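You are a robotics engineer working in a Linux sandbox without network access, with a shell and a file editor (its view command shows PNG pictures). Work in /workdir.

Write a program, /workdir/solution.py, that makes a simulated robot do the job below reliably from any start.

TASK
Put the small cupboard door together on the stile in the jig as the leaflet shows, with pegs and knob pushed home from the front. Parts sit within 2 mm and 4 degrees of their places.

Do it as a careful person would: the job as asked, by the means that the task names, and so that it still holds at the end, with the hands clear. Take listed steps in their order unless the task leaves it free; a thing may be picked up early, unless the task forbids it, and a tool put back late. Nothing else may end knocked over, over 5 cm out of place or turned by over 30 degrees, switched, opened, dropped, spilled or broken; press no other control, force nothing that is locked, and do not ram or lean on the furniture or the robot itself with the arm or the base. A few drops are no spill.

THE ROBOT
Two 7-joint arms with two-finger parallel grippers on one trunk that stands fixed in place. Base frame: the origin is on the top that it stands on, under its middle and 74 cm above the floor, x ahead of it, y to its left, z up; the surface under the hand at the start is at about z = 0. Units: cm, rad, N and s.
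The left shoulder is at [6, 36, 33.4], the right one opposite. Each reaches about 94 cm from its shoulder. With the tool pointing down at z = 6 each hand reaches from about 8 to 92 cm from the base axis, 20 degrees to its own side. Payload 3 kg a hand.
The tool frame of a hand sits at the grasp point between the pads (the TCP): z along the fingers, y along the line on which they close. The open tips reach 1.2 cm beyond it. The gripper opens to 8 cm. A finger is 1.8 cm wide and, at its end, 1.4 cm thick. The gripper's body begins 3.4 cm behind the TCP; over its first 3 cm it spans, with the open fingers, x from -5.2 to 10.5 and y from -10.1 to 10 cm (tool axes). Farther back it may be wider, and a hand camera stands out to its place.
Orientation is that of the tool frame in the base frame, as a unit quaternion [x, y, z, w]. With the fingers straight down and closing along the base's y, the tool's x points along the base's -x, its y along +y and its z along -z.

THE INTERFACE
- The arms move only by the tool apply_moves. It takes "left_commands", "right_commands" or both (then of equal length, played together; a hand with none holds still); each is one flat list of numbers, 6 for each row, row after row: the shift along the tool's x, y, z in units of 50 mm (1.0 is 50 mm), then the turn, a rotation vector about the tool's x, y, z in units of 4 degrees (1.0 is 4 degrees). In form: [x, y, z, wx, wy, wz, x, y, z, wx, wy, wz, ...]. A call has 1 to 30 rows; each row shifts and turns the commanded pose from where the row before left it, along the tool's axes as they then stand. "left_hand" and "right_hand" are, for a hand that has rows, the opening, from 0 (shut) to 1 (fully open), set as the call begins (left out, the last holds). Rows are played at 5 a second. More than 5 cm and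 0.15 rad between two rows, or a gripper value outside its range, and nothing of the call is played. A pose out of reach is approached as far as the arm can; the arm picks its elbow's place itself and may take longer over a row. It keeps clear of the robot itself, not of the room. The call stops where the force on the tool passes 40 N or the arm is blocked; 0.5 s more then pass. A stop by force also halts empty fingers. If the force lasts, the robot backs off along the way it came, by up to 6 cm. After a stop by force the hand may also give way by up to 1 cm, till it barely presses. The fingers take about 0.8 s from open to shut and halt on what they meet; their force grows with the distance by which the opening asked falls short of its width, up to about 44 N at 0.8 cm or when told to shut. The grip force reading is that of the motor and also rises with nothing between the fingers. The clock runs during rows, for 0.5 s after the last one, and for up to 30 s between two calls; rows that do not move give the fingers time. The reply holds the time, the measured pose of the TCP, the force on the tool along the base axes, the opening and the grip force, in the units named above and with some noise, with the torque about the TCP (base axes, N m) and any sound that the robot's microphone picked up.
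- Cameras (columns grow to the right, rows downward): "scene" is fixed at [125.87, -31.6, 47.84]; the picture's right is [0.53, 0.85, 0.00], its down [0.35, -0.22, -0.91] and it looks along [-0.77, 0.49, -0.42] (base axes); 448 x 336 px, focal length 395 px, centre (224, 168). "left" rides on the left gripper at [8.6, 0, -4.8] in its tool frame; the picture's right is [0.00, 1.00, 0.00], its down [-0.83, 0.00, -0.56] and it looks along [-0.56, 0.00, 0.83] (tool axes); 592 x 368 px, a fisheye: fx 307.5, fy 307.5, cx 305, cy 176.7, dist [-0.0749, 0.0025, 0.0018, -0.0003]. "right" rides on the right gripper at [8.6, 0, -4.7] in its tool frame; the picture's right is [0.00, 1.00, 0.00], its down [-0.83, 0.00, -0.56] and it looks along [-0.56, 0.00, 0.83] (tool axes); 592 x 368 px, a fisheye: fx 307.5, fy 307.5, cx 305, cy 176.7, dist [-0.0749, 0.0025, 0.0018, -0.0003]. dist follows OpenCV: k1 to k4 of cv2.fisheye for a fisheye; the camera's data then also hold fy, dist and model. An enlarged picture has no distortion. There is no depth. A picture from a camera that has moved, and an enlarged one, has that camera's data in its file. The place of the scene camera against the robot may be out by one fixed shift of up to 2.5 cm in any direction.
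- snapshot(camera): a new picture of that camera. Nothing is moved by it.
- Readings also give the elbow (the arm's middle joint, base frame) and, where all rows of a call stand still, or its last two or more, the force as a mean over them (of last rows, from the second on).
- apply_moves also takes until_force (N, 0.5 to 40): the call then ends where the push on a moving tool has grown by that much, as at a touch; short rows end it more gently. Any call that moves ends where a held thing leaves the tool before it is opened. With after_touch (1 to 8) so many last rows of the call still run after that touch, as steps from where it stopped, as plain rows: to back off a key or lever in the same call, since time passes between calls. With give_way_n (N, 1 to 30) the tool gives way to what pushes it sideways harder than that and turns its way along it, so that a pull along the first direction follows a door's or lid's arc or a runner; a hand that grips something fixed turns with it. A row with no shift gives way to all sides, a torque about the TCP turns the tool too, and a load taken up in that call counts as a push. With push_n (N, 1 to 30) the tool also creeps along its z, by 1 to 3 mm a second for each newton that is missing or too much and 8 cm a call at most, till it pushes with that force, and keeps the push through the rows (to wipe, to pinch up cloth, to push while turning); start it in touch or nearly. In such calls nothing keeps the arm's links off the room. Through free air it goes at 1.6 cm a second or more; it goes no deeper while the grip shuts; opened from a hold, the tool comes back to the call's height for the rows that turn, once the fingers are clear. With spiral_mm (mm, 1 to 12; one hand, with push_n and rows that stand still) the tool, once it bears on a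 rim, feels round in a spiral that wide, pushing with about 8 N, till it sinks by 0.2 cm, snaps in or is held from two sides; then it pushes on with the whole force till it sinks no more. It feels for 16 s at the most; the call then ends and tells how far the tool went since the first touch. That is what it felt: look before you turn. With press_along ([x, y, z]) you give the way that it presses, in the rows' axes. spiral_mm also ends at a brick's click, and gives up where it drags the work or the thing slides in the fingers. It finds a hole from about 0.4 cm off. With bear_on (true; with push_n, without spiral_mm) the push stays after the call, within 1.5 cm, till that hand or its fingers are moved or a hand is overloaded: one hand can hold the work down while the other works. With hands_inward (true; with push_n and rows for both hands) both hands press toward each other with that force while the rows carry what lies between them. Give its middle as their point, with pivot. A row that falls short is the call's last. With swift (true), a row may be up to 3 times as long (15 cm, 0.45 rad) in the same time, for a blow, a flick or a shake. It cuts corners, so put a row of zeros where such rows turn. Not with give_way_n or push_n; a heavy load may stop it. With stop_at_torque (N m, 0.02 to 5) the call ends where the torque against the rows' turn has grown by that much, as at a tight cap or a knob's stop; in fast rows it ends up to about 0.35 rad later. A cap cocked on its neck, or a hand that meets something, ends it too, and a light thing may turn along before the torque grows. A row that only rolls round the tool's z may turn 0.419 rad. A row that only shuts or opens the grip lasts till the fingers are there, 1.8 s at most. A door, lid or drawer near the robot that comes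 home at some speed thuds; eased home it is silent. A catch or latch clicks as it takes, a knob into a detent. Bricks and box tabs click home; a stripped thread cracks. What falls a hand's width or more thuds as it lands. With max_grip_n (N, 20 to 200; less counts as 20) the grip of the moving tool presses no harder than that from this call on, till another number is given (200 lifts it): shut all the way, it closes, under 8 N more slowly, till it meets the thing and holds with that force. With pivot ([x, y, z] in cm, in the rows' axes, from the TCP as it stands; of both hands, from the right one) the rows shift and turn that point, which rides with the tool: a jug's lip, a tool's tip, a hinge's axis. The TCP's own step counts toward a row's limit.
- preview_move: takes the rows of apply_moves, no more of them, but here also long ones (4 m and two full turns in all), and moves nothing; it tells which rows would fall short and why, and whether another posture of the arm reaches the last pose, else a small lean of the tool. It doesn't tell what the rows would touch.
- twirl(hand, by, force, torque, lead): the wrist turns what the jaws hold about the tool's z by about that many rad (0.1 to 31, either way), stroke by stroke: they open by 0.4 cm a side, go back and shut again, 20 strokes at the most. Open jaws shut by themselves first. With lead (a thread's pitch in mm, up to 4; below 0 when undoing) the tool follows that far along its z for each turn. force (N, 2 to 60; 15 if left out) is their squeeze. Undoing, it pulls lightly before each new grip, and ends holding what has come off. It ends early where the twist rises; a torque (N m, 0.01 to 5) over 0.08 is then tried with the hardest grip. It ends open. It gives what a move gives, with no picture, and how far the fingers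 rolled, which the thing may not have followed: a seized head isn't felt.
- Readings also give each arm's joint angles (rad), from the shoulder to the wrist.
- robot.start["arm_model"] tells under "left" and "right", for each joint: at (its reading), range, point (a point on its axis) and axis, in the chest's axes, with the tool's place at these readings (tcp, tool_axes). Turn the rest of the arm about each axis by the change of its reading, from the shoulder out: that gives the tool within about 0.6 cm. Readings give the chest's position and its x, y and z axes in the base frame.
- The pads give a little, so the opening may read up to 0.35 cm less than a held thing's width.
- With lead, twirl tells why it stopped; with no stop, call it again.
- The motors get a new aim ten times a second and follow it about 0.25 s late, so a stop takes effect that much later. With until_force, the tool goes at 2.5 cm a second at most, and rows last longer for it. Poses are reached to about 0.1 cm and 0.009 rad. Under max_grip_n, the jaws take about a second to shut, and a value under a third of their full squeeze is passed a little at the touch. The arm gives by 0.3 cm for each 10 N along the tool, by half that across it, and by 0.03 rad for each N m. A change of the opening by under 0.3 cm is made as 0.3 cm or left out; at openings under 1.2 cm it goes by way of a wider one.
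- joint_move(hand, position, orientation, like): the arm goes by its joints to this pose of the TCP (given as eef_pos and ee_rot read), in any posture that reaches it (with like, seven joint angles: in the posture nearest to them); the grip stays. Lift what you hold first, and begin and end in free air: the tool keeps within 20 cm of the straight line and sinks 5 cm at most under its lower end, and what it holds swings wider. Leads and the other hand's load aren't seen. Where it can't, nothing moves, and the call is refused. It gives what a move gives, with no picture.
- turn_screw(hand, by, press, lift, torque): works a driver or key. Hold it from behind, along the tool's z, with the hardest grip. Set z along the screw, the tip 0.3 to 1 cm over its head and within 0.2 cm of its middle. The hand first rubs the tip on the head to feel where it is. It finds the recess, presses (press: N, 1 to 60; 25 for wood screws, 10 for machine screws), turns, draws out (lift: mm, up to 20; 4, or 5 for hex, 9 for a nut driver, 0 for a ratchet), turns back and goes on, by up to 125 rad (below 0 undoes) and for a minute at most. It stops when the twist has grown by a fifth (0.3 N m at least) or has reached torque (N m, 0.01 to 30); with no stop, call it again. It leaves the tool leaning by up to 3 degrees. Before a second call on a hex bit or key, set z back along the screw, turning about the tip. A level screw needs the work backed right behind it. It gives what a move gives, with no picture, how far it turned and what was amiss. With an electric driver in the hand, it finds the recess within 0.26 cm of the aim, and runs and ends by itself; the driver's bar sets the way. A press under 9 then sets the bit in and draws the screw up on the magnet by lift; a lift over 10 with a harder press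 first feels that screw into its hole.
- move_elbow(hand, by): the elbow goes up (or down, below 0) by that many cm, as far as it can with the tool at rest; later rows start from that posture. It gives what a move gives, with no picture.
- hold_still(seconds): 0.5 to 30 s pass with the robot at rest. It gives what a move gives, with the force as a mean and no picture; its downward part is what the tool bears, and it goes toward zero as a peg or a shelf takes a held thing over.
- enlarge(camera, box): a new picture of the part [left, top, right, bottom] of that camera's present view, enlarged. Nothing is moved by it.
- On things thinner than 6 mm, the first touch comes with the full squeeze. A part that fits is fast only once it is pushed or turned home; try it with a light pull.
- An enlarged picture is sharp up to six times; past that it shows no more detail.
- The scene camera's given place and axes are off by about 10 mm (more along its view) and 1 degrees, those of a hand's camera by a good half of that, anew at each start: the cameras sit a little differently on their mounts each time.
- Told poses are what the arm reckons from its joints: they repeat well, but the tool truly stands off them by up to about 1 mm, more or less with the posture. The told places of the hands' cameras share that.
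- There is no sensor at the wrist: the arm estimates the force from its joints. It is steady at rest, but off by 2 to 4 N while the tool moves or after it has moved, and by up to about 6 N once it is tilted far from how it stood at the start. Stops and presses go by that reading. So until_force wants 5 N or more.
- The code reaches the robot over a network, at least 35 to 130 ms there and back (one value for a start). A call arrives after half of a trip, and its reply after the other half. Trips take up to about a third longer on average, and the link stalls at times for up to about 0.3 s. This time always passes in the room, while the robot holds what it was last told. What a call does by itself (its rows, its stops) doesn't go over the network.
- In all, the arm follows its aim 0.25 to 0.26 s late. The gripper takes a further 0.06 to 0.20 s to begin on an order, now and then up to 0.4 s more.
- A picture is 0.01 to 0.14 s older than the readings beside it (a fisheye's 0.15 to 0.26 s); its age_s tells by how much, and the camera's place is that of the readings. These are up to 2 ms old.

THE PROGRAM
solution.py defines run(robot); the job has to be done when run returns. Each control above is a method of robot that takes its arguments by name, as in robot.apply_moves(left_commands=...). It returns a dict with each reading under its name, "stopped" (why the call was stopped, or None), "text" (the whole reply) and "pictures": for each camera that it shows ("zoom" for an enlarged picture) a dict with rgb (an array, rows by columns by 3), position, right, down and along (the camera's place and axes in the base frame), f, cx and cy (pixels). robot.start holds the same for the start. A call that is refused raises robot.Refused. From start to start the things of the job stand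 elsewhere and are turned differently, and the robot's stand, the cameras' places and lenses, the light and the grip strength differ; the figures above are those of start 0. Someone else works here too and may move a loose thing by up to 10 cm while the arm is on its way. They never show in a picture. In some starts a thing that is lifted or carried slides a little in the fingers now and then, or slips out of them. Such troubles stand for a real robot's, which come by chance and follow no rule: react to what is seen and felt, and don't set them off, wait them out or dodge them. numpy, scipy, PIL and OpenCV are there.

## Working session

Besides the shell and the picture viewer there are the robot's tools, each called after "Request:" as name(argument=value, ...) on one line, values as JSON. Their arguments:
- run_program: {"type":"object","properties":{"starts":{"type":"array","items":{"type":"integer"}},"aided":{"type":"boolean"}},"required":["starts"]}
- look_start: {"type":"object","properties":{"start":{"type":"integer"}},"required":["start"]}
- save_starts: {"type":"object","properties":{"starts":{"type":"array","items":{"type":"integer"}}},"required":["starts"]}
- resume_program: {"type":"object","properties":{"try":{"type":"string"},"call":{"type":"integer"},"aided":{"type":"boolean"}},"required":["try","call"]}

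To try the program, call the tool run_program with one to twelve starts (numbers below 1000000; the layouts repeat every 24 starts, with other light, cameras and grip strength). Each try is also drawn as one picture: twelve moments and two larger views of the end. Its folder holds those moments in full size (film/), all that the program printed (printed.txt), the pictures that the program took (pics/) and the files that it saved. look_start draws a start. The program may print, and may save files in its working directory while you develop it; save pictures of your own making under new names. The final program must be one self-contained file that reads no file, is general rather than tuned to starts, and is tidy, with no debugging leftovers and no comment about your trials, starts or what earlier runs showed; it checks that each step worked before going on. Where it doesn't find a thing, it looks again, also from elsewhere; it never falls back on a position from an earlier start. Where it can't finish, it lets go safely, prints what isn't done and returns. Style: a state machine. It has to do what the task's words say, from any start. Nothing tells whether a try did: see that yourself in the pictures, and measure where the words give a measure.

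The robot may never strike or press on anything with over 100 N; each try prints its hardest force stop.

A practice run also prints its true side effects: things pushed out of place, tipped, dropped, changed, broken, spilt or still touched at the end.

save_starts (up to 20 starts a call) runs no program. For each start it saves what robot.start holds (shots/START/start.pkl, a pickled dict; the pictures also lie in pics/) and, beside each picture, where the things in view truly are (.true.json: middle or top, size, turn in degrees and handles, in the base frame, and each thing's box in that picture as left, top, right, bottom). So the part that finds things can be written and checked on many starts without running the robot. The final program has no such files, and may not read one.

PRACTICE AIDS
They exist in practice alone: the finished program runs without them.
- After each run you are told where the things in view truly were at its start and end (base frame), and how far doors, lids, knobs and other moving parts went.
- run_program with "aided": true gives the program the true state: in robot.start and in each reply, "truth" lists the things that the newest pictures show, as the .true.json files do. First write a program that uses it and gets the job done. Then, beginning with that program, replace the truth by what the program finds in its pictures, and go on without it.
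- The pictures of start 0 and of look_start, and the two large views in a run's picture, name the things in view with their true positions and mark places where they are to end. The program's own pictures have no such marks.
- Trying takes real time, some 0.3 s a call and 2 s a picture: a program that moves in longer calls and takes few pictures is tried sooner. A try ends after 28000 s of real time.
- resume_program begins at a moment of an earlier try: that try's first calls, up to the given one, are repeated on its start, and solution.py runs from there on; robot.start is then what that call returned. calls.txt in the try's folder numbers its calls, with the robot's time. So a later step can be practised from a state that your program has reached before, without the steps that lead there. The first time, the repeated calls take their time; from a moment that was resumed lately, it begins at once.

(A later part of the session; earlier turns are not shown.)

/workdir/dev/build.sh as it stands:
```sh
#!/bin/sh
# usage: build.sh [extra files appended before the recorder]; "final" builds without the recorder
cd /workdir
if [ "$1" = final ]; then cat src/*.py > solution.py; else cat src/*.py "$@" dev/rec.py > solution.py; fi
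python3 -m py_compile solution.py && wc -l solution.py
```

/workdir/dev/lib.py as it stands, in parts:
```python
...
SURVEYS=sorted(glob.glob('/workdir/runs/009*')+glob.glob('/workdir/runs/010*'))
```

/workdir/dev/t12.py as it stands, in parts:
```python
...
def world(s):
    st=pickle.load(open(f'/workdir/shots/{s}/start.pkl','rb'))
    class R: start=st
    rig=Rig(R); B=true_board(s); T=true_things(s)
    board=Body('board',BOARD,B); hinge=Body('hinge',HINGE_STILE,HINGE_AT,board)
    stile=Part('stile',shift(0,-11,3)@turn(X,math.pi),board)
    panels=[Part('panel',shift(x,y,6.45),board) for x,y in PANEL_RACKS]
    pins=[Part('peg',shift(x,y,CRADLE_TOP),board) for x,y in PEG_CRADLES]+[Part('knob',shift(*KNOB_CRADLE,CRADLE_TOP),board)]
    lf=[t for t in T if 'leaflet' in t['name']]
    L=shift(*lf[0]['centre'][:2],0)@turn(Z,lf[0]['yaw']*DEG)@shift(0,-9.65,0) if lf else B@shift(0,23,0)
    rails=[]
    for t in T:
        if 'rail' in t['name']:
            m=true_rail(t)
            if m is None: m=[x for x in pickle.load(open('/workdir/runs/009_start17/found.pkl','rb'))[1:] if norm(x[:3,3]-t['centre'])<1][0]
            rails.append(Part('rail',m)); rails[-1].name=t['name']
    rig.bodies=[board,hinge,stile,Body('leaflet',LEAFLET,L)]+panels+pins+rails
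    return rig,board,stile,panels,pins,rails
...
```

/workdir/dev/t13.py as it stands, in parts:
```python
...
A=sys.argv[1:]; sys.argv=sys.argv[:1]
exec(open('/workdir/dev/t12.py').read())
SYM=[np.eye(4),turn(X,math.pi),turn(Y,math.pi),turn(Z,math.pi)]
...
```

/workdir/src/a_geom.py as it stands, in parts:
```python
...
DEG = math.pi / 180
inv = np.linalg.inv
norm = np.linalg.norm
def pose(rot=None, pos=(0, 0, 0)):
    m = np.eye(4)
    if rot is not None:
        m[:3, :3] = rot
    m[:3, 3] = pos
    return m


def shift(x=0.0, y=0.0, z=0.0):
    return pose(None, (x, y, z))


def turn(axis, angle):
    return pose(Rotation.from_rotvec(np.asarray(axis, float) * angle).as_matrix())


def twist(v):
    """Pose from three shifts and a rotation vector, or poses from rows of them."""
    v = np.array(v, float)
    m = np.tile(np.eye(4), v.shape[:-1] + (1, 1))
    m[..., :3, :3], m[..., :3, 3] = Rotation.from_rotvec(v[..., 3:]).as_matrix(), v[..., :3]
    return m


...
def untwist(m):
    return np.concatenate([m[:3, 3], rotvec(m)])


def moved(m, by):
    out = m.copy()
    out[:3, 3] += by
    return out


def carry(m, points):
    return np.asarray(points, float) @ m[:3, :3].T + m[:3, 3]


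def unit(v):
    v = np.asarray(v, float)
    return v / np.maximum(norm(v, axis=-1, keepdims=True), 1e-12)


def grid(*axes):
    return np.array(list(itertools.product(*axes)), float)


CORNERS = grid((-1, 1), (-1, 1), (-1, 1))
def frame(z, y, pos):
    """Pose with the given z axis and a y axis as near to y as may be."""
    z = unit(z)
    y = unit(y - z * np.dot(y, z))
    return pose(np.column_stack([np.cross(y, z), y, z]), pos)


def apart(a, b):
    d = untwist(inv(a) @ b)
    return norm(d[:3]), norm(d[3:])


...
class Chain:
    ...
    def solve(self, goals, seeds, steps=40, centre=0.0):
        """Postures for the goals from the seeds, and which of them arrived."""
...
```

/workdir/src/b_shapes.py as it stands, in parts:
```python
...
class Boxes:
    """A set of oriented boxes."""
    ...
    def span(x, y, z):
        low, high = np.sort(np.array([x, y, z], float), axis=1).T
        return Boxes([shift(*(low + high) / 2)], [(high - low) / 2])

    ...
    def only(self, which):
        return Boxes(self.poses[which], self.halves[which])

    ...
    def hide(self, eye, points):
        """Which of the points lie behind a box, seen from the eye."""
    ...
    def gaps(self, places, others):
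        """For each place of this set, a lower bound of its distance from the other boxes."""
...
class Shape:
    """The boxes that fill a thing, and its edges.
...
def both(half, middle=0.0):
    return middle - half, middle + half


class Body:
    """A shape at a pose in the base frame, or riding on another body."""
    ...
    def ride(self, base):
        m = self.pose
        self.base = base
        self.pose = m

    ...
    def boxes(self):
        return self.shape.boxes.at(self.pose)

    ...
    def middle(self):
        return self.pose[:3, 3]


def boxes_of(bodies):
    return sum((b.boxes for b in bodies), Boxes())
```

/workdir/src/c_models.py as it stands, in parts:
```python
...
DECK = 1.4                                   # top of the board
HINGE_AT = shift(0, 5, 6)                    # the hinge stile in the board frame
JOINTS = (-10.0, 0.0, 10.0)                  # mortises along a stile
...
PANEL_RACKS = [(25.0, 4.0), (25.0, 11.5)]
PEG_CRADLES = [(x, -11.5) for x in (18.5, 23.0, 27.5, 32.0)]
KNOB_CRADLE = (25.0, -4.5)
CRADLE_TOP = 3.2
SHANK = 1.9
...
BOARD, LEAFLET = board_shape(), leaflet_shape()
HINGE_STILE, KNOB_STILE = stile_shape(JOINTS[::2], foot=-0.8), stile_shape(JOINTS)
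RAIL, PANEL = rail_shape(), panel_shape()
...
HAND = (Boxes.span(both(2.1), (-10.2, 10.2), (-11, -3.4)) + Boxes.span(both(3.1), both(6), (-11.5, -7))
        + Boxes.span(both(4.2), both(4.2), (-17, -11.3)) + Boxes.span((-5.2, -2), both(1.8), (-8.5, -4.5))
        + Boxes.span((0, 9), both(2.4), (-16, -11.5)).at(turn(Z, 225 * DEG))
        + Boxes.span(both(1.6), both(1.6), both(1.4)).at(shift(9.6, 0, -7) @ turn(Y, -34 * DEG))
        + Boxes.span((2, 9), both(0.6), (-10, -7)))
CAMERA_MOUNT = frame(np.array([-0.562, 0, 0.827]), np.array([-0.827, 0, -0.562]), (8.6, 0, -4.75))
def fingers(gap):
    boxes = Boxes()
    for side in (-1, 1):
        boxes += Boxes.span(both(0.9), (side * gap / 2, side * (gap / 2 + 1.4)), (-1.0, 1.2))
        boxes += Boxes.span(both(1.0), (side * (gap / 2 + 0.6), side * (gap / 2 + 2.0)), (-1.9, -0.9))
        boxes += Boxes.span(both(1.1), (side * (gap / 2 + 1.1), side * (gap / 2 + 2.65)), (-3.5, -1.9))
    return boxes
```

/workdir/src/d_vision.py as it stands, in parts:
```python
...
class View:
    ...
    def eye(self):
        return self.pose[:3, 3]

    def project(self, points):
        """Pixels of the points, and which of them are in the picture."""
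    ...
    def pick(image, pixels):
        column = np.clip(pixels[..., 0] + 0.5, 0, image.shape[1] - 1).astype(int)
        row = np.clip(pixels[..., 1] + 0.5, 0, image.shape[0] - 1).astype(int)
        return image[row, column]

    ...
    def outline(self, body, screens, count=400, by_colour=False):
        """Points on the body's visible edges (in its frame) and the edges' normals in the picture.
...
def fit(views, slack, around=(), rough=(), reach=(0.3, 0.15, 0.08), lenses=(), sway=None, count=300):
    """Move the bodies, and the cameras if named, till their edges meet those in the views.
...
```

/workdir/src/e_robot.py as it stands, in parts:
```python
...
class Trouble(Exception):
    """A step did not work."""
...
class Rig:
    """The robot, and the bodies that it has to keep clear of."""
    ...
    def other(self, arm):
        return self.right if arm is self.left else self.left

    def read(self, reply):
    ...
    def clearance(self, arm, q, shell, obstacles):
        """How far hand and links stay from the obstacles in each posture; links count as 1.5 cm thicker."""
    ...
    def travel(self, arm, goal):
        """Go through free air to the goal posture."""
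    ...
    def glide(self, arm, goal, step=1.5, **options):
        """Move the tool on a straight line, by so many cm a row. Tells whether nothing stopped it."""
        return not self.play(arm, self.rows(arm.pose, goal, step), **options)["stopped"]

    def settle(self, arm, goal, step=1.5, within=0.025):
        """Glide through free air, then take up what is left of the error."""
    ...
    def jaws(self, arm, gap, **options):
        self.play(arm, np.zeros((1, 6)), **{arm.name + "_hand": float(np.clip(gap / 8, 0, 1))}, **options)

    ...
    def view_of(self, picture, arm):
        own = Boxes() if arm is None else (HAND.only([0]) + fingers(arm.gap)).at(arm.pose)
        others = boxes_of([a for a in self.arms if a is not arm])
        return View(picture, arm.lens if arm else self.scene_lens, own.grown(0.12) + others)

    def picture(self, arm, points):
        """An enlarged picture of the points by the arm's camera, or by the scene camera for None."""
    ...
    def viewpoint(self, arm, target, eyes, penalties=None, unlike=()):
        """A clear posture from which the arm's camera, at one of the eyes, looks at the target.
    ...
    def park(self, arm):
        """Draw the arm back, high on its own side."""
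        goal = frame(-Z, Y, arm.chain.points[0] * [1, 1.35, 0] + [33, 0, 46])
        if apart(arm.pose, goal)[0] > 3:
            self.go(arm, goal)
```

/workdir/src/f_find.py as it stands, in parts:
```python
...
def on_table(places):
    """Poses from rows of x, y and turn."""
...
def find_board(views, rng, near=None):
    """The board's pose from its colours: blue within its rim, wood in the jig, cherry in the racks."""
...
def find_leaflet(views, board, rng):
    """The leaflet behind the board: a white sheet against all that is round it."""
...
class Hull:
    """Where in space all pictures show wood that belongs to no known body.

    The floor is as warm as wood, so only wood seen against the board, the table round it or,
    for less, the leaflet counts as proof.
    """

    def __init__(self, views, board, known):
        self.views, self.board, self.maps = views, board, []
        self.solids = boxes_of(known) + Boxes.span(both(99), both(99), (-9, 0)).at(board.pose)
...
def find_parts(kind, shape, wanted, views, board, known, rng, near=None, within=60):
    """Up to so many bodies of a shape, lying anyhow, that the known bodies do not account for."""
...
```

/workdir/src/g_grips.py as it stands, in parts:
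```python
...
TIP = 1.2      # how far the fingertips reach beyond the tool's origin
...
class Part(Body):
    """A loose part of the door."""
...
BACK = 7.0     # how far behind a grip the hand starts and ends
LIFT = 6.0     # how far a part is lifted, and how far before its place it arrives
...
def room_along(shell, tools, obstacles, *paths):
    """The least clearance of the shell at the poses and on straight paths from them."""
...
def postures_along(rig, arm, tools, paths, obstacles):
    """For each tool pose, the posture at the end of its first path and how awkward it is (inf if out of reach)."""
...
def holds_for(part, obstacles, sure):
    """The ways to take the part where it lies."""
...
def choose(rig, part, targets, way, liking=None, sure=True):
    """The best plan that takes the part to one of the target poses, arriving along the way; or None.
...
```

Request:
run_program(starts=[11], aided=true)

```text
start 11: the program ran to its end; ended at 18 s after 17 calls; force stops 0; side effects: none; picture: runs/011_start11/film.png
truly, at the start (base frame, cm): knob stile middle [61.9, 29.3, 3.0], turned 135.0 degrees; end rail middle [47.7, 12.2, 2.4], turned -125.0 degrees; middle rail middle [74.5, 9.9, 8.3], turned 167.0 degrees; end rail middle [68.4, 16.9, 2.4], turned 55.0 degrees; cherry door panel middle [33.6, 36.4, 6.5], turned 135.0 degrees; cherry door panel middle [28.3, 31.1, 6.5], turned 135.0 degrees; walnut peg middle [48.9, 42.5, 3.2], turned 135.0 degrees; walnut peg middle [45.7, 45.7, 3.2], turned 135.0 degrees; walnut peg middle [42.5, 48.9, 3.2], turned 135.0 degrees; walnut peg middle [39.4, 52.1, 3.2], turned 135.0 degrees; walnut door knob middle [39.8, 42.6, 3.2], turned 135.0 degrees; hinge stile middle [50.6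, 18.0, 6.0], turned 135.0 degrees; door board middle [54.1, 21.6, 3.6], turned 135.0 degrees; cupboard door leaflet middle [26.7, 1.9, 13.3], turned 129.0 degrees
truly, at the end (base frame, cm): knob stile middle [61.9, 29.3, 3.0], turned 135.0 degrees; end rail middle [52.2, 6.5, 2.4], turned -116.0 degrees; middle rail middle [74.5, 9.9, 8.3], turned 167.0 degrees; end rail middle [68.4, 16.9, 2.4], turned 55.0 degrees; cherry door panel middle [33.6, 36.4, 6.5], turned 135.0 degrees; cherry door panel middle [28.3, 31.1, 6.5], turned 135.0 degrees; walnut peg middle [48.9, 42.5, 3.2], turned 135.0 degrees; walnut peg middle [45.7, 45.7, 3.2], turned 135.0 degrees; walnut peg middle [42.5, 48.9, 3.2], turned 135.0 degrees; walnut peg middle [39.4, 52.1, 3.2], turned 135.0 degrees; walnut door knob middle [39.8, 42.6, 3.2], turned 135.0 degrees; hinge stile middle [50.6, 18.0, 6.0], turned 135.0 degrees; door board middle [54.1, 21.6, 3.6], turned 135.0 degrees; cupboard door leaflet middle [26.7, 1.9, 13.3], turned 129.0 degrees
before end rail [-2.12 11.17  2.4 ] -260 90
before door board [-0.   0.   3.6] 0 0
lean 0 room 0.800000000000001 cost 0.0014306101115192534
free force [2.5 1.1 1.4]
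   [call 9 apply_moves stopped] stopped in row 6 (right hand): the force on the tool changed by as much as was asked; the commanded pose now lies on the row's line, as far along as t
touch [2.  1.7 0.9] [0.   0.03 0.04]
time: 12.1 | left_eef_pos: [39.04, 48.61, 46.01] | left_ee_rot: [0.0, 1.0, 0.0, 0.001] | left_wrist_force: [-1.5, -0.3, -1.2] | left_ft_torque: [0.1, -0.2, -0.07] | left_finger_gap: 8.02 | left_gripper_force: 0.1 | left_joint angles: [-0.37, -0.651, 0.003, 2.353, 0.002, 1.44, -0.367] | left_elbow: [-5.7, 31.39, 63.49] | right_eef_pos: [49.85, 8.7
[0.7 2.8 6. ] [-6.095 12.106  4.64 ]
after 4 end rail [-4.24 11.6   2.4 ] -260 90
after 4 door board [-0.   0.   3.6] 0 0
time: 14.5 | left_eef_pos: [39.04, 48.61, 46.01] | left_ee_rot: [0.0, 1.0, 0.0, 0.001] | left_wrist_force: [-1.5, -0.3, -1.2] | left_ft_torque: [0.1, -0.19, -0.07] | left_finger_gap: 8.02 | left_gripper_force: 0.0 | left_joint angles: [-0.37, -0.651, 0.003, 2.353, 0.002, 1.438, -0.367] | left_elbow: [-5.7, 31.39, 63.49] | right_eef_pos: [53.52, 5
[ 1.  -1.   7.5] [-11.186  12.007   4.64 ]
after 8 end rail [-9.26 11.53  2.4 ] -260 90
after 8 door board [-0.   0.   3.6] 0 0
turned end rail [-9.33 12.02  2.4 ] -251 90
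turned door board [-0.   0.   3.6] 0 0
end end rail [-9.33 12.02  2.4 ] -251 90
end door board [-0.   0.   3.6] 0 0
real 40 cpu 1
```

```bash
cd /workdir; python3 - <<'E'
s=open('dev/t12.py').read()
s=s.replace("    rails=[]\n","""    for d in SURVEYS:
        if not lf and int(d.split('start')[1])%24==s and glob.glob(d+'/found.pkl'): L=pickle.load(open(d+'/found.pkl','rb'))[0]
    rails=[]
""")
open('dev/t12.py','w').write(s)
s=open('src/g_grips.py').read()
s+='''

Slide = collections.namedtuple("Slide", "cost arm tool target q")
PRESS_GAP = 3.6


def choose_slide(rig, board, rail):
    """A plan to press on a lying rail with both fingertips and slide it to where it can be taken; or None."""
    obstacles = rig.room + boxes_of([b for b in rig.bodies if b is not rail])
    start, level = rail.pose, np.abs(rail.pose[2, :2]).argmax()
    if abs(start[2, level]) < 0.98:
        return None
    half, up = (1.6, 1.0)[level], np.sign(start[2, level]) * np.eye(3)[level]
    walls = obstacles.only(obstacles.poses[:, 2, 3] + obstacles.halves[:, 2] > start[2, 3] - half + 0.5)
    moves = grid(np.arange(-30, 31, 2), np.arange(-8, 9), np.arange(-60, 61, 15) * DEG)
    moves[:, :2] = moves[:, :2] @ board.pose[:2, :2].T

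    def along(moves, share):
        return shift(*rail.middle) @ on_table(share * moves) @ shift(*-rail.middle) @ start

    def borne(poses):
        spots = np.abs(carry(inv(board.pose), [(poses @ shift(z=z))[:, :3, 3] for z in (-2.5, 2.5)])[..., :2])
        return (np.minimum([35, 17] - spots, 1.5).min(axis=(0, 2)) if start[2, 3] - half > DECK / 2
                else np.minimum([50, 34] - spots, 1.5).min(axis=(0, 2)))

    shares = np.linspace(1, 0.1, 10)
    free, firm = RAIL.boxes.gaps(start[None], walls)[0], borne(start[None])[0]
    for share in shares:
        poses = along(moves, share)
        moves = moves[(RAIL.boxes.gaps(poses, walls) > min(0.6, free - 0.1 + 0.7 * share))
                      & (borne(poses) > min(1.0, firm - 0.1))]
    grips = [frame(-up, side * np.eye(3)[1 - level], 0.45 * up + z * Z) for side in (-1, 1) for z in (-3.5, 0, 3.5)]
    room = np.sum([np.clip((HAND + fingers(5.4)).gaps(along(moves, 1) @ g, obstacles), 0, 0.6) for g in grips], axis=0)
    costs = 0.1 * norm(moves[:, :2], axis=1) + 2 * np.abs(moves[:, 2]) - room
    order = [k for k in np.argsort(costs) if room[k] > 0.9][:80]
    moves, costs, plans = moves[order], costs[order], []
    for side, lean, arm in itertools.product((-1, 1), (0, -0.25, 0.25, -0.5, 0.5), rig.arms):
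        tool = frame(-up, side * Z, half * up) @ turn(Y, lean) @ shift(-0.9 * np.sign(lean), 0, -TIP)
        shell = HAND + fingers(PRESS_GAP)
        if not len(moves) or room_along(shell, (start @ tool)[None], obstacles, -BACK * (start @ tool)[:3, 2])[0] < 0.5:
            continue
        q, cost = postures_along(rig, arm, (start @ tool)[None], [-BACK * (start @ tool)[:3, 2]], obstacles)
        total, now = costs + cost[0] + 2 * abs(lean), np.repeat(q, len(moves), axis=0)
        for share in shares[::-1]:
            live = np.isfinite(total)
            if live.any():
                now[live], ok = arm.chain.solve(along(moves[live], share) @ tool, now[live], 10)
                ok &= (arm.chain.room(now[live]) > 0.12) & (rig.clearance(arm, now[live], shell, obstacles) > 0.5)
                total[live] += np.where(ok, 0, np.inf)
        k = total.argmin()
        if np.isfinite(total[k]):
            plans.append(Slide(total[k], arm, tool, along(moves[k:k + 1], 1)[0], q[0]))
    return min(plans, key=lambda plan: plan.cost, default=None)
'''
open('src/g_grips.py','w').write(s)
E
cat > dev/t14.py <<'E'
import sys
A=sys.argv[1:]; sys.argv=sys.argv[:1]
exec(open('/workdir/dev/t12.py').read())
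for s in map(int,A):
    rig,board,stile,panels,pins,rails=world(s)
    lf=rig.bodies[3]
    for r in sorted(rails,key=lambda r:-r.middle[2]):
        obs=rig.room+boxes_of([b for b in rig.bodies if b is not r])
        if holds_for(r,obs,True):
            if r.middle[2]>4 and s==4: rig.bodies.remove(r)
            continue
        H=holds_for(r,obs,False); t=time.process_time()
        p=choose_slide(rig,board,r); d='none'
        if p:
            d=f'{p.arm.name} {p.cost:.1f} to {carry(inv(board.pose),p.target[:3,3])[:2].round()} turn {apart(p.target,r.pose)[1]/DEG:.0f}'
            old=r.pose; r.pose=p.target; d+=f' holds {len(holds_for(r,obs,True))}'; r.pose=old
        print(s,r.name[:3],carry(inv(board.pose),r.middle).round(0),len(H),'leaf',carry(inv(board.pose),lf.middle)[:2].round(1),d,round(time.process_time()-t,1))
E
export OMP_NUM_THREADS=1; (python3 dev/t14.py 3 4 5 6 7 8 9 11 > /tmp/a.txt 2>&1 & python3 dev/t14.py 12 14 15 17 20 21 22 > /tmp/b.txt 2>&1; wait); cat /tmp/a.txt /tmp/b.txt
```

```text
3 end [-6. 14.  2.] 34 leaf [-1.9 26.3] left 0.4 to [-18.  14.] turn 0 holds 26 2.8
4 end [-6. 12.  2.] 24 leaf [ 8.4 23.7] right 0.3 to [-22.  15.] turn 0 holds 50 2.3
5 end [-3. 13.  2.] 16 leaf [-10.1  24.7] none 0.3
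6 end [-16.   1.   2.] 24 leaf [-6.2 26.6] none 0.3
7 mid [-30.  -3.   2.] 16 leaf [-2.1 20.1] right -0.1 to [-34.   2.] turn 0 holds 48 1.0
8 mid [-9. 13.  2.] 0 leaf [ 3.4 20. ] left 1.1 to [-21.  13.] turn 0 holds 27 1.6
9 mid [-4. 13.  2.] 34 leaf [-6.9 25.9] none 0.5
11 end [-2. 11.  2.] 0 leaf [ 4.4 23.7] right 0.8 to [-18.  13.] turn 0 holds 22 3.0
11 end [-13.  -7.   2.] 2 leaf [ 4.4 23.7] none 0.8
12 end [-19. -14.   2.] 0 leaf [-8.5 29. ] right 2.2 to [-15. -13.] turn 60 holds 18 0.8
14 end [ 3. 16.  2.] 0 leaf [-0. 23.] none 0.7
15 end [-19.   1.   2.] 16 leaf [-6.7 29.4] right 0.5 to [-17.  -2.] turn 30 holds 28 1.2
17 end [-6. 20.  1.] 0 leaf [ 5.  24.1] none 0.3
20 mid [ -5. -15.   2.] 32 leaf [ 9.9 19.8] left 0.7 to [-15. -15.] turn 15 holds 35 1.3
20 end [-6. 11.  2.] 0 leaf [ 9.9 19.8] left 0.9 to [-18.  15.] turn 15 holds 34 1.5
21 mid [-18.  20.   2.] 72 leaf [-7.9 30.1] left -1.7 to [-8. 22.] turn 0 holds 86 4.4
22 end [ -3. -16.   2.] 36 leaf [-0. 23.] right 0.3 to [-15. -16.] turn 0 holds 35 1.3
```

```bash
cd /workdir; sed -i '/#DBG/d' src/f_find.py; cat > src/h_door.py <<'E'


# ----------------------------------------------------------------------------
# The door: its places in the leaflet's order, and the sorting of the rails
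# ----------------------------------------------------------------------------
HALF_TURNS = [np.eye(4)] + [turn(axis, math.pi) for axis in (X, Y, Z)]
ROLLS = [turn(Y, a * DEG) for a in range(-90, 91, 15)]


class Slot:
    """The place of one part in the hinge stile's frame, and the way in.

    The part may sit there in any of the turns. It goes in by depth, into the parts in the host slots.
    """

    def __init__(self, name, kind, hinge, place, turns, way, depth, hosts=()):
        self.name, self.kind, self.hinge, self.place, self.turns = name, kind, hinge, place, turns
        self.inward, self.depth, self.hosts, self.part = way, depth, hosts, None

    @property
    def way(self):
        return self.pose[:3, :3] @ inv(self.place)[:3, :3] @ self.inward

    @property
    def pose(self):
        """The place as the hosts now stand."""
        offsets = [untwist(inv(self.place) @ host.part.place @ inv(host.nearest(host.part.place)) @ self.place)
                   for host in self.hosts if host.part]
        return self.hinge.pose @ self.place @ twist(np.mean(offsets or [np.zeros(6)], axis=0))

    def nearest(self, m, place=None):
        """The place in the one of its turns that is nearest to m."""
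        place = self.place if place is None else place
        if self.turns is ROLLS:
            return frame(place[:3, 1], m[:3, 2], place[:3, 3]) @ frame(Y, Z, (0, 0, 0))
        return min((place @ t for t in self.turns), key=lambda p: apart(p, m)[1])


def door_steps(hinge):
    middle = Slot("middle rail", "rail", hinge, shift(0, 0, 6.1), HALF_TURNS, -Z, 2.4)
    ends = [Slot("end rail", "rail", hinge, shift(x, 0, 6.1) @ turn(Z, math.pi * (x > 0)), HALF_TURNS[:2], -Z, 2.4)
            for x in JOINTS[::2]]
    panels = [Slot("panel", "panel", hinge, shift(x / 2, 0, 6.1), HALF_TURNS, -Z, 11.95, (middle, end))
              for x, end in zip(JOINTS[::2], ends)]
    stile = Slot("knob stile", "stile", hinge, shift(0, 0, 12.2) @ turn(X, math.pi), HALF_TURNS[:1], -Z, 2.4,
                 [middle] + ends)
    pegs = [Slot("peg", "peg", hinge, shift(x, -1, z), ROLLS, Y, SHANK, hosts)
            for z, hosts in ((0.4, ()), (11.8, (stile,))) for x in JOINTS[::2]]
    knob = Slot("knob", "knob", hinge, shift(0, -1, 11.8), ROLLS, Y, SHANK, (stile,))
    return [[middle], ends, panels, [stile], pegs, [knob]]


GROOVE_SPOTS = grid(np.linspace(-0.85, 0.85, 18), np.linspace(-3.8, 3.8, 20))


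def side_points(rail, side):
    """Points across and along one of the rail's narrow sides: (across, along, 3)."""
    return carry(rail.pose, np.insert(GROOVE_SPOTS, 0, 1.65 * side, axis=1)).reshape(18, 20, 3)


def side_in_sight(rail, side, eye, screens):
    """Along the side, where the eye sees the whole of its breadth, and how squarely."""
    points = side_points(rail, side)
    seen = ~screens.hide(eye, points.reshape(-1, 3)).reshape(18, 20).any(axis=0)
    sight = inv(rail.pose)[:3, :3] @ unit(eye - points.mean(axis=(0, 1)))
    return seen, side * sight[0]


def groove_contrast(view, rail, side, screens):
    """How much the middle of a side differs from its two lips, and how good the view of it is."""
    seen, square = side_in_sight(rail, side, view.eye, screens + view.robot_boxes)
    pixels, inside = view.project(side_points(rail, side))
    seen &= inside.all(axis=0)
    breadth = norm(pixels[0, 10] - pixels[-1, 10])
    if seen.sum() < 6 or square < 0.3 or breadth < 14:
        return 0.0, 0.0
    profile = np.median(np.log(view.pick(view.light, pixels[:, seen]) + 8), axis=1)
    return profile, breadth


def sort_rails(rails):
    """The likeliest middle rail with the grooved side of each of the others, and the lead of that reading."""
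    readings = []
    for middle in rails:
        ends = [r for r in rails if r is not middle]
        for sides in itertools.product((0, 1), repeat=len(ends)):
            readings.append((middle.grooves.sum() + sum(r.grooves[s] for r, s in zip(ends, sides)),
                             middle, dict(zip(ends, sides))))
    readings.sort(key=lambda reading: -reading[0])
    return readings[0][1], readings[0][2], readings[0][0] - readings[1][0]
E
cat > src/i_job.py <<'E'


# ----------------------------------------------------------------------------
# The job
# ----------------------------------------------------------------------------
SURVEY = {"right": [((-25, 2, 42), (-22, 2, 2)), ((-44, 8, 33), (-22, -2, 2)), ((-16, 26, 44), (-14, 8, 2)),
                    ((-8, 8, 44), (-2, 28, 12))],
          "left": [((2, -6, 42), (-12, 0, 2)), ((-22, -32, 30), (-22, -8, 3)), ((-2, 14, 40), (-14, 8, 2)),
                   ((16, -28, 32), (12, -4, 3))]}
SWAY = [0.08, 0.08, 0.08, 0.003, 0.003, 0.003]
ON_BOARD = [0.05, 0.05, 0.02, 0.003, 0.003, 0.003]


class Job:
    def __init__(self, robot):
        self.rig = Rig(robot)
        self.rng = self.rig.rng
        self.board = Body("board", BOARD, np.eye(4))
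        self.hinge = Body("hinge stile", HINGE_STILE, HINGE_AT, self.board)
        self.leaflet = Body("leaflet", LEAFLET, np.eye(4))
        self.steps = door_steps(self.hinge)
        self.parts = [Part("stile", shift(0, -11, 3) @ turn(X, math.pi), self.board)]
        self.parts += [Part("panel", shift(x, y, 6.45), self.board) for x, y in PANEL_RACKS]
        self.parts += [Part("peg", shift(x, y, CRADLE_TOP), self.board) for x, y in PEG_CRADLES]
        self.parts += [Part("knob", shift(*KNOB_CRADLE, CRADLE_TOP), self.board)]
        self.views = []

    @property
    def known(self):
        return [self.board, self.hinge, self.leaflet] + self.parts

    @property
    def rails(self):
        return [p for p in self.parts if p.kind == "rail"]

    @property
    def lenses(self):
        return [arm.lens for arm in self.rig.arms] + [self.rig.scene_lens]

    # -- looking -------------------------------------------------------------
    def wide_view(self, arm):
        return self.rig.picture(arm, carry(arm.pose @ CAMERA_MOUNT, grid((-7.2, 7.2), (-7.8, 5.5), [10])))

    def tour(self):
        """Pictures of the whole board from all sides, taken from above all that may stand there."""
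        rig, views = self.rig, []
        unknown = Shape()
        unknown.boxes = Boxes.span(both(35), (17, 55), (0, 27)) + Boxes.span((-45, 38), both(24), (0, 16))
        rig.bodies = [Body("unknown", unknown, self.board.pose)] + self.parts
        for arm in rig.arms[::-1]:
            own = []
            for eye, target in SURVEY[arm.name]:
                offsets = np.vstack([np.zeros(3), 6 * np.eye(3), -6 * np.eye(3)[:2], 8 * self.rng.normal(size=(3, 3))])
                q, cost = rig.viewpoint(arm, carry(self.board.pose, target), carry(self.board.pose, eye + offsets),
                                        0.15 * norm(offsets, axis=1), own)
                if np.isfinite(cost):
                    rig.travel(arm, q)
                    own.append(self.wide_view(arm))
            rig.park(arm)
            views += own
        return views + [rig.picture(None, carry(self.board.pose, grid((-42, end), (-22, 24), (0, 10))))
                        for end in (36, 2)]

    def survey(self):
        rig = self.rig
        cameras = {"left": rig.left, "right": rig.right, "scene": None}
        self.board.pose, _ = find_board([rig.view_of(p, cameras[name])
                                         for name, p in rig.robot.start["pictures"].items()], self.rng)
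        views = self.tour()
        self.board.pose, _ = find_board(views, self.rng, self.board.pose)
        slack = {self.board: [3, 3, 0.05, 0.001, 0.001, 0.1], self.hinge: None}
        slack.update({p: None for p in self.parts if p.kind in ("stile", "panel")})
        shares = fit(views, slack, rough=(3, 2, 1.2, 0.7), reach=(0.5, 0.3, 0.2, 0.1), lenses=self.lenses, count=200)
        log("board", shares)  # DBG
        self.leaflet.pose, _ = find_leaflet(views, self.board, self.rng)
        fit(views, {self.leaflet: [1, 1, 0.01, 0.001, 0.001, 0.05]}, self.known, reach=(0.8, 0.4, 0.2))
        found = find_parts("rail", RAIL, 3, views, self.board, self.known, self.rng)
        self.parts += [Part("rail", inv(self.board.pose) @ body.pose, self.board) for body in found]
        log("rails", [r.place[:3, 3].round(1) for r in self.rails])  # DBG
        rig.bodies, self.views = self.known, views

    def look_at(self, target, eyes, penalties=None):
        """Bring the camera that does it most easily to one of the eyes; the arm, or None."""
        rig = self.rig
        choices = []
        for arm in rig.arms:
            q, cost = rig.viewpoint(arm, target, eyes, penalties)
            choices.append((cost, arm, q))
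        cost, arm, q = min(choices, key=lambda choice: choice[0])
        if np.isfinite(cost):
            rig.park(rig.other(arm))
            rig.travel(arm, q)
            return arm
        return None

    def side_eyes(self, rail, side):
        screens = boxes_of([b for b in self.known if b is not rail])
        ways = np.array([[math.cos(a) * math.cos(e), math.sin(a) * math.cos(e), math.sin(e)]
                         for a, e in grid(range(0, 360, 20), (22, 33, 44, 55, 75)) * DEG])
        scored = []
        for eye in np.vstack([rail.middle + far * ways for far in (22, 34)]):
            if side * (eye - rail.middle) @ rail.pose[:3, 0] > 0.4 * norm(eye - rail.middle):
                seen, square = side_in_sight(rail, side, eye, screens)
                if seen.sum() >= 8:
                    scored.append((3 * (1 - square) + 1.5 * (1 - seen.mean()) + 0.02 * norm(eye - rail.middle), eye))
        scored.sort(key=lambda s: s[0])
        scored = scored[:6] + scored[6:42:3]
        return np.array([s[1] for s in scored]), np.array([s[0] for s in scored])

    def around(self, body, margin=1.0):
        return carry(body.pose, CORNERS * (np.abs(body.shape.edges[:, 0]).max(axis=0) + margin))

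    def refit(self, part, views, reach=(0.6, 0.3, 0.15, 0.08)):
        """Fit a loose part anew. Tells whether it is there."""
        before = part.place
        share, count = fit(views, {part: [0.4, 0.4, 0.4, 0.06, 0.06, 0.06]}, self.known, reach=reach)[part]
        log("refit", part.kind, round(share, 2), count, untwist(inv(before) @ part.place))  # DBG
        return share > 0.4 and count > 20

    def measure(self, arm, part, slot, reach):
        """Fit the held part and the door together, from the hand's camera and the scene camera."""
        mouth = slot.nearest(part.pose, slot.pose)
        half = {"rail": (3, 2, 3), "panel": (5.5, 2, 3), "stile": (13, 2, 3)}.get(part.kind, (2, 2.5, 2))
        lead = {"rail": 6.9, "panel": 5.05, "stile": 1.6}.get(part.kind, 0)
        points = np.vstack([m[:3, 3] + lead * slot.way + CORNERS * half @ self.hinge.pose[:3, :3].T
                            for m in (part.pose, moved(mouth, -slot.depth * slot.way))])
        views = [self.rig.picture(arm, points), self.rig.picture(None, points)]
        slack = {part: (arm.pose, [0.3, 0.04, 0.3, 0.012, 0.06, 0.012]),
                 self.board: (mouth, [0.15, 0.15, 0.15, 0.004, 0.004, 0.004]), self.hinge: ON_BOARD}
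        slack.update({p: [0.04, 0.04, 0.02, 0.01, 0.01, 0.01] for p in self.parts if p.fitted})
        before = part.place, self.board.place  # DBG
        shares = fit(views, slack, self.known, reach=reach, sway=SWAY)
        log("measure", {b.kind: (round(s, 2), n) for b, (s, n) in shares.items()}, "hand",  # DBG
            untwist(part.place @ inv(before[0])), "board", untwist(inv(before[1]) @ self.board.place))  # DBG
        keep(views, self.known, "measure")  # DBG
        return shares[part][0] > 0.4

    # -- handling ------------------------------------------------------------
    def take(self, part, plan):
        rig, arm, hold = self.rig, plan.arm, plan.hold
        rig.park(rig.other(arm))
        rig.jaws(arm, hold.gap)
        rig.travel(arm, plan.q_pick)
        views = [rig.picture(arm, self.around(part)), rig.picture(None, self.around(part))]
        there = self.refit(part, views)
        keep(views, self.known, "take")  # DBG
        if not there:
            raise Trouble(f"the {part.kind} is not where it was")
        grip = part.pose @ hold.tool
        rig.settle(arm, grip @ shift(z=-3.5), within=0.08)
        if not rig.glide(arm, grip, 0.5, until_force=9):
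            raise Trouble(f"the hand met something on its way to the {part.kind}")
        rig.settle(arm, grip, 0.5, within=0.08)
        rig.jaws(arm, 0)
        log("shut", arm.gap, hold.width, arm.force)  # DBG
        if abs(arm.gap + 0.1 - hold.width) > 0.45:
            raise Trouble(f"the fingers missed the {part.kind}")
        part.base, part.place, arm.load = arm, inv(hold.tool), part
        if not rig.glide(arm, moved(arm.pose, LIFT * Z), 1.0):
            raise Trouble(f"the {part.kind} did not come up")

    def let_go(self, arm, base):
        part = arm.load
        self.rig.jaws(arm, arm.gap + 1.0)
        part.ride(base)
        arm.load = None
        self.rig.glide(arm, arm.pose @ shift(z=-BACK))

    def insert(self, arm, slot):
        rig, part = self.rig, arm.load

        def tool(ahead):
            return moved(slot.nearest(part.pose, slot.pose), -ahead * slot.way) @ inv(part.place)

        rig.settle(arm, tool(slot.depth + 2.0), within=0.1)
        self.measure(arm, part, slot, (0.5, 0.25, 0.12, 0.06))
        rig.settle(arm, tool(slot.depth + 0.5))
        self.measure(arm, part, slot, (0.2, 0.1, 0.05))
        rig.settle(arm, tool(slot.depth + 0.4))
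        log("free", arm.force)  # DBG
        for force in (10, 20, 32):
            rig.glide(arm, tool(-0.1 - 0.03 * force), 0.25 if force == 10 else 0.15, until_force=force)
            left = (tool(0)[:3, 3] - arm.middle) @ slot.way
            log("pushed", force, "left", round(left, 3), arm.force, untwist(inv(tool(left)) @ arm.pose))  # DBG
            if left < 0.05 or left > slot.depth - 0.3:
                break
        self.measure(arm, part, slot, (0.2, 0.1, 0.05))
        log("seat", untwist(inv(slot.nearest(part.pose, slot.pose)) @ part.pose))  # DBG
        return left
E
cat > dev/rec.py <<'E'


import pickle, time as _time, os
np.set_printoptions(precision=3, suppress=True, linewidth=200)
_R=[None]; _LOG=open('log.txt','w'); _K=[0]
def log(*a):
    a=[{getattr(k,'kind',k):v for k,v in x.items()} if isinstance(x,dict) else x for x in a]
    print(f'[{_R[0].n} t{_R[0].time:.0f}]' if _R[0] else '',*a,file=_LOG,flush=True)
def _draw(v,bodies):
    im=v.rgb[...,::-1].copy(); scr=boxes_of(bodies)
    for k,b in enumerate(bodies):
        pts,n=v.outline(b,scr,500)
        if len(pts):
            for p in v.project(carry(b.pose,pts))[0]: im[int(p[1]+.5),int(p[0]+.5)]=[(0,255,0),(0,0,255),(255,0,255),(0,255,255)][k%4]
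    return im
def keep(views,bodies,tag):
    os.makedirs('k',exist_ok=True); _K[0]+=1; n=_R[0].n if _R[0] else _K[0]
    ims=[_draw(v,bodies) for v in views]; h=max(i.shape[0] for i in ims)
    cv2.imwrite(f'k/{n:04d}_{tag}.jpg',np.hstack([np.pad(i,((0,h-i.shape[0]),(0,0),(0,0))) for i in ims]),[1,92])
    pickle.dump(([(v.rgb,v.pose,v.f,v.centre) for v in views],[(b.kind,b.pose) for b in bodies]),open(f'k/{n:04d}_{tag}.pkl','wb'))
def _pack(r):
    r=dict(r); r['pictures']={c:{**p,'rgb':cv2.imencode('.png',p['rgb'])[1].tobytes()} for c,p in r.get('pictures',{}).items()}
    return r
class Rec:
    def __init__(s,robot):
        s.r=robot; s.start=robot.start; s.Refused=robot.Refused; s.f=open('rec.pkl','wb'); pickle.dump(('start',{},_pack(robot.start)),s.f); s.n=0; s.truth=robot.start.get('truth'); s.time=0; _R[0]=s
    def __getattr__(s,name):
        def call(**kw):
            s.n+=1
            try: r=getattr(s.r,name)(**kw)
            except s.Refused as e:
                log('   [refused]',name,e); pickle.dump((name,kw,str(e)),s.f); s.f.flush(); raise
            pickle.dump((name,kw,_pack(r)),s.f); s.f.flush()
            s.time=r.get('time',s.time)
            if r.get('truth'): s.truth=r['truth']
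            if r['stopped']: log(f'   [{name} stopped]',r['stopped'][:110])
            for k in r:
                if 'sound' in k or 'hear' in k or 'microphone' in k: log('   [sound]',k,r[k])
            return r
        return call
_run=run
def run(robot):
    t=_time.time()
    try: _run(Rec(robot))
    finally: print('real',round(_time.time()-t),'cpu',round(_time.process_time()))
E
cat > dev/x_1.py <<'E'


def run(robot):
    job=Job(robot); rig=job.rig
    job.survey()
    for rail in job.rails:
        for side in (-1,1):
            eyes,pen=job.side_eyes(rail,side)
            arm=job.look_at(rail.middle,eyes,pen) if len(eyes) else None
            log('side',rail.place[:3,3].round(0),side,len(eyes),arm and arm.name)
            if arm:
                v=rig.picture(arm,job.around(rail)); job.views.append(v); job.refit(rail,[v]+job.views[:10]); keep([v],job.known,'side')
                log(groove_contrast(v,rail,side,boxes_of([b for b in job.known if b is not rail])))
    slack={job.board:[.3,.3,.05,.001,.001,.01],job.hinge:ON_BOARD}; slack.update({p:[.2,.2,.2,.03,.03,.03] for p in job.parts if p.kind in('rail','stile','panel')})
    log(fit(job.views,slack,job.known,reach=(.2,.1,.06),lenses=job.lenses,count=150))
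    T=[t for t in robot.start['truth'] if t['name']=='middle rail'][0]
    rail=min(job.rails,key=lambda r:norm(r.middle-T['centre'])); slot=job.steps[0][0]
    def liking(places,targets):
        tip=np.einsum('nab,nb->na',inv(places@CAMERA_MOUNT),np.c_[targets[:,:3,3]-[0,0,5],np.ones(len(places))])
        return 3*np.maximum(np.arctan2(norm(tip[:,:2],axis=1),tip[:,2])-.4,0)+2*(places[:,2,0]>0)
    plan=choose(rig,rail,[slot.pose@t for t in slot.turns],slot.way,liking)
    F=inv(job.board.pose)@plan.target@plan.hold.tool; log('plan',plan.arm.name,plan.cost,F)
    job.take(rail,plan); rig.travel(plan.arm,plan.q_place)
    job.insert(plan.arm,slot); job.let_go(plan.arm,job.hinge)
    views=[rig.picture(plan.arm,job.around(rail)),rig.picture(None,job.around(rail))]; job.refit(rail,views); keep(views,job.known,'done'); log(rail.place)
E
dev/build.sh dev/x_1.py
```

```text
1752 solution.py
```

Request:
run_program(starts=[19,23], aided=true)

```text
start 19: the program ran to its end; ended at 120 s after 73 calls; force stops 0; side effects: none; picture: runs/012_start19/film.png
truly, at the start (base frame, cm): knob stile middle [54.8, 8.1, 3.0], turned 135.0 degrees; end rail middle [63.8, -12.0, 2.4], turned -52.0 degrees; middle rail middle [76.9, -14.6, 2.4], turned -16.0 degrees; end rail middle [62.1, -26.8, 2.4], turned 149.0 degrees; cherry door panel middle [26.5, 15.2, 6.5], turned 135.0 degrees; cherry door panel middle [21.2, 9.9, 6.5], turned 135.0 degrees; walnut peg middle [41.8, 21.3, 3.2], turned 135.0 degrees; walnut peg middle [38.6, 24.5, 3.2], turned 135.0 degrees; walnut peg middle [35.5, 27.7, 3.2], turned 135.0 degrees; walnut peg middle [32.3, 30.9, 3.2], turned 135.0 degrees; walnut door knob middle [32.7, 21.4, 3.2], turned 135.0 degrees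; hinge stile middle [43.5, -3.2, 6.0], turned 135.0 degrees; door board middle [47.0, 0.4, 3.6], turned 135.0 degrees
truly, at the end (base frame, cm): knob stile middle [54.8, 8.1, 3.0], turned 135.0 degrees; end rail middle [63.8, -12.0, 2.4], turned -52.0 degrees; middle rail middle [43.5, -3.2, 12.1], turned -45.0 degrees; end rail middle [62.1, -26.8, 2.4], turned 149.0 degrees; cherry door panel middle [26.5, 15.2, 6.5], turned 135.0 degrees; cherry door panel middle [21.2, 9.9, 6.5], turned 135.0 degrees; walnut peg middle [41.8, 21.3, 3.2], turned 135.0 degrees; walnut peg middle [38.6, 24.5, 3.2], turned 135.0 degrees; walnut peg middle [35.5, 27.7, 3.2], turned 135.0 degrees; walnut peg middle [32.3, 30.9, 3.2], turned 135.0 degrees; walnut door knob middle [32.7, 21.4, 3.2], turned 135.0 degrees; hinge stile middle [43.5, -3.2, 6.0], turned 135.0 degrees; door board middle [47.0, 0.4, 3.6], turned 135.0 degrees; cupboard door leaflet middle [24.3, -23.4, 13.3], turned 131.0 degrees
real 231 cpu 24

start 23: the program ran to its end; ended at 119 s after 69 calls; force stops 0; side effects: none; picture: runs/012_start23/film.png
truly, at the start (base frame, cm): knob stile middle [54.8, 15.2, 3.0], turned 135.0 degrees; end rail middle [71.4, 1.6, 2.4], turned -118.0 degrees; middle rail middle [64.9, -16.4, 2.4], turned -147.0 degrees; end rail middle [57.3, -2.6, 2.4], turned -14.0 degrees; cherry door panel middle [26.5, 22.3, 6.5], turned 135.0 degrees; cherry door panel middle [21.2, 17.0, 6.5], turned 135.0 degrees; walnut peg middle [41.8, 28.4, 3.2], turned 135.0 degrees; walnut peg middle [38.7, 31.6, 3.2], turned 135.0 degrees; walnut peg middle [35.5, 34.7, 3.2], turned 135.0 degrees; walnut peg middle [32.3, 37.9, 3.2], turned 135.0 degrees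; walnut door knob middle [32.7, 28.5, 3.2], turned 135.0 degrees; hinge stile middle [43.5, 3.9, 6.0], turned 135.0 degrees; door board middle [47.0, 7.4, 3.6], turned 135.0 degrees
truly, at the end (base frame, cm): knob stile middle [54.8, 15.2, 3.0], turned 135.0 degrees; end rail middle [71.4, 1.6, 2.4], turned -118.0 degrees; middle rail middle [43.5, 3.9, 12.1], turned 135.0 degrees; end rail middle [57.3, -2.6, 2.4], turned -14.0 degrees; cherry door panel middle [26.5, 22.3, 6.5], turned 135.0 degrees; cherry door panel middle [21.2, 17.0, 6.5], turned 135.0 degrees; walnut peg middle [41.8, 28.4, 3.2], turned 135.0 degrees; walnut peg middle [38.7, 31.6, 3.2], turned 135.0 degrees; walnut peg middle [35.5, 34.8, 3.2], turned 135.0 degrees; walnut peg middle [32.3, 37.9, 3.2], turned 135.0 degrees; walnut door knob middle [32.7, 28.5, 3.2], turned 135.0 degrees; hinge stile middle [43.5, 3.9, 6.0], turned 135.0 degrees; door board middle [47.0, 7.4, 3.6], turned 135.0 degrees; cupboard door leaflet middle [24.6, -20.0, 13.3], turned 130.0 degrees
real 225 cpu 23
```

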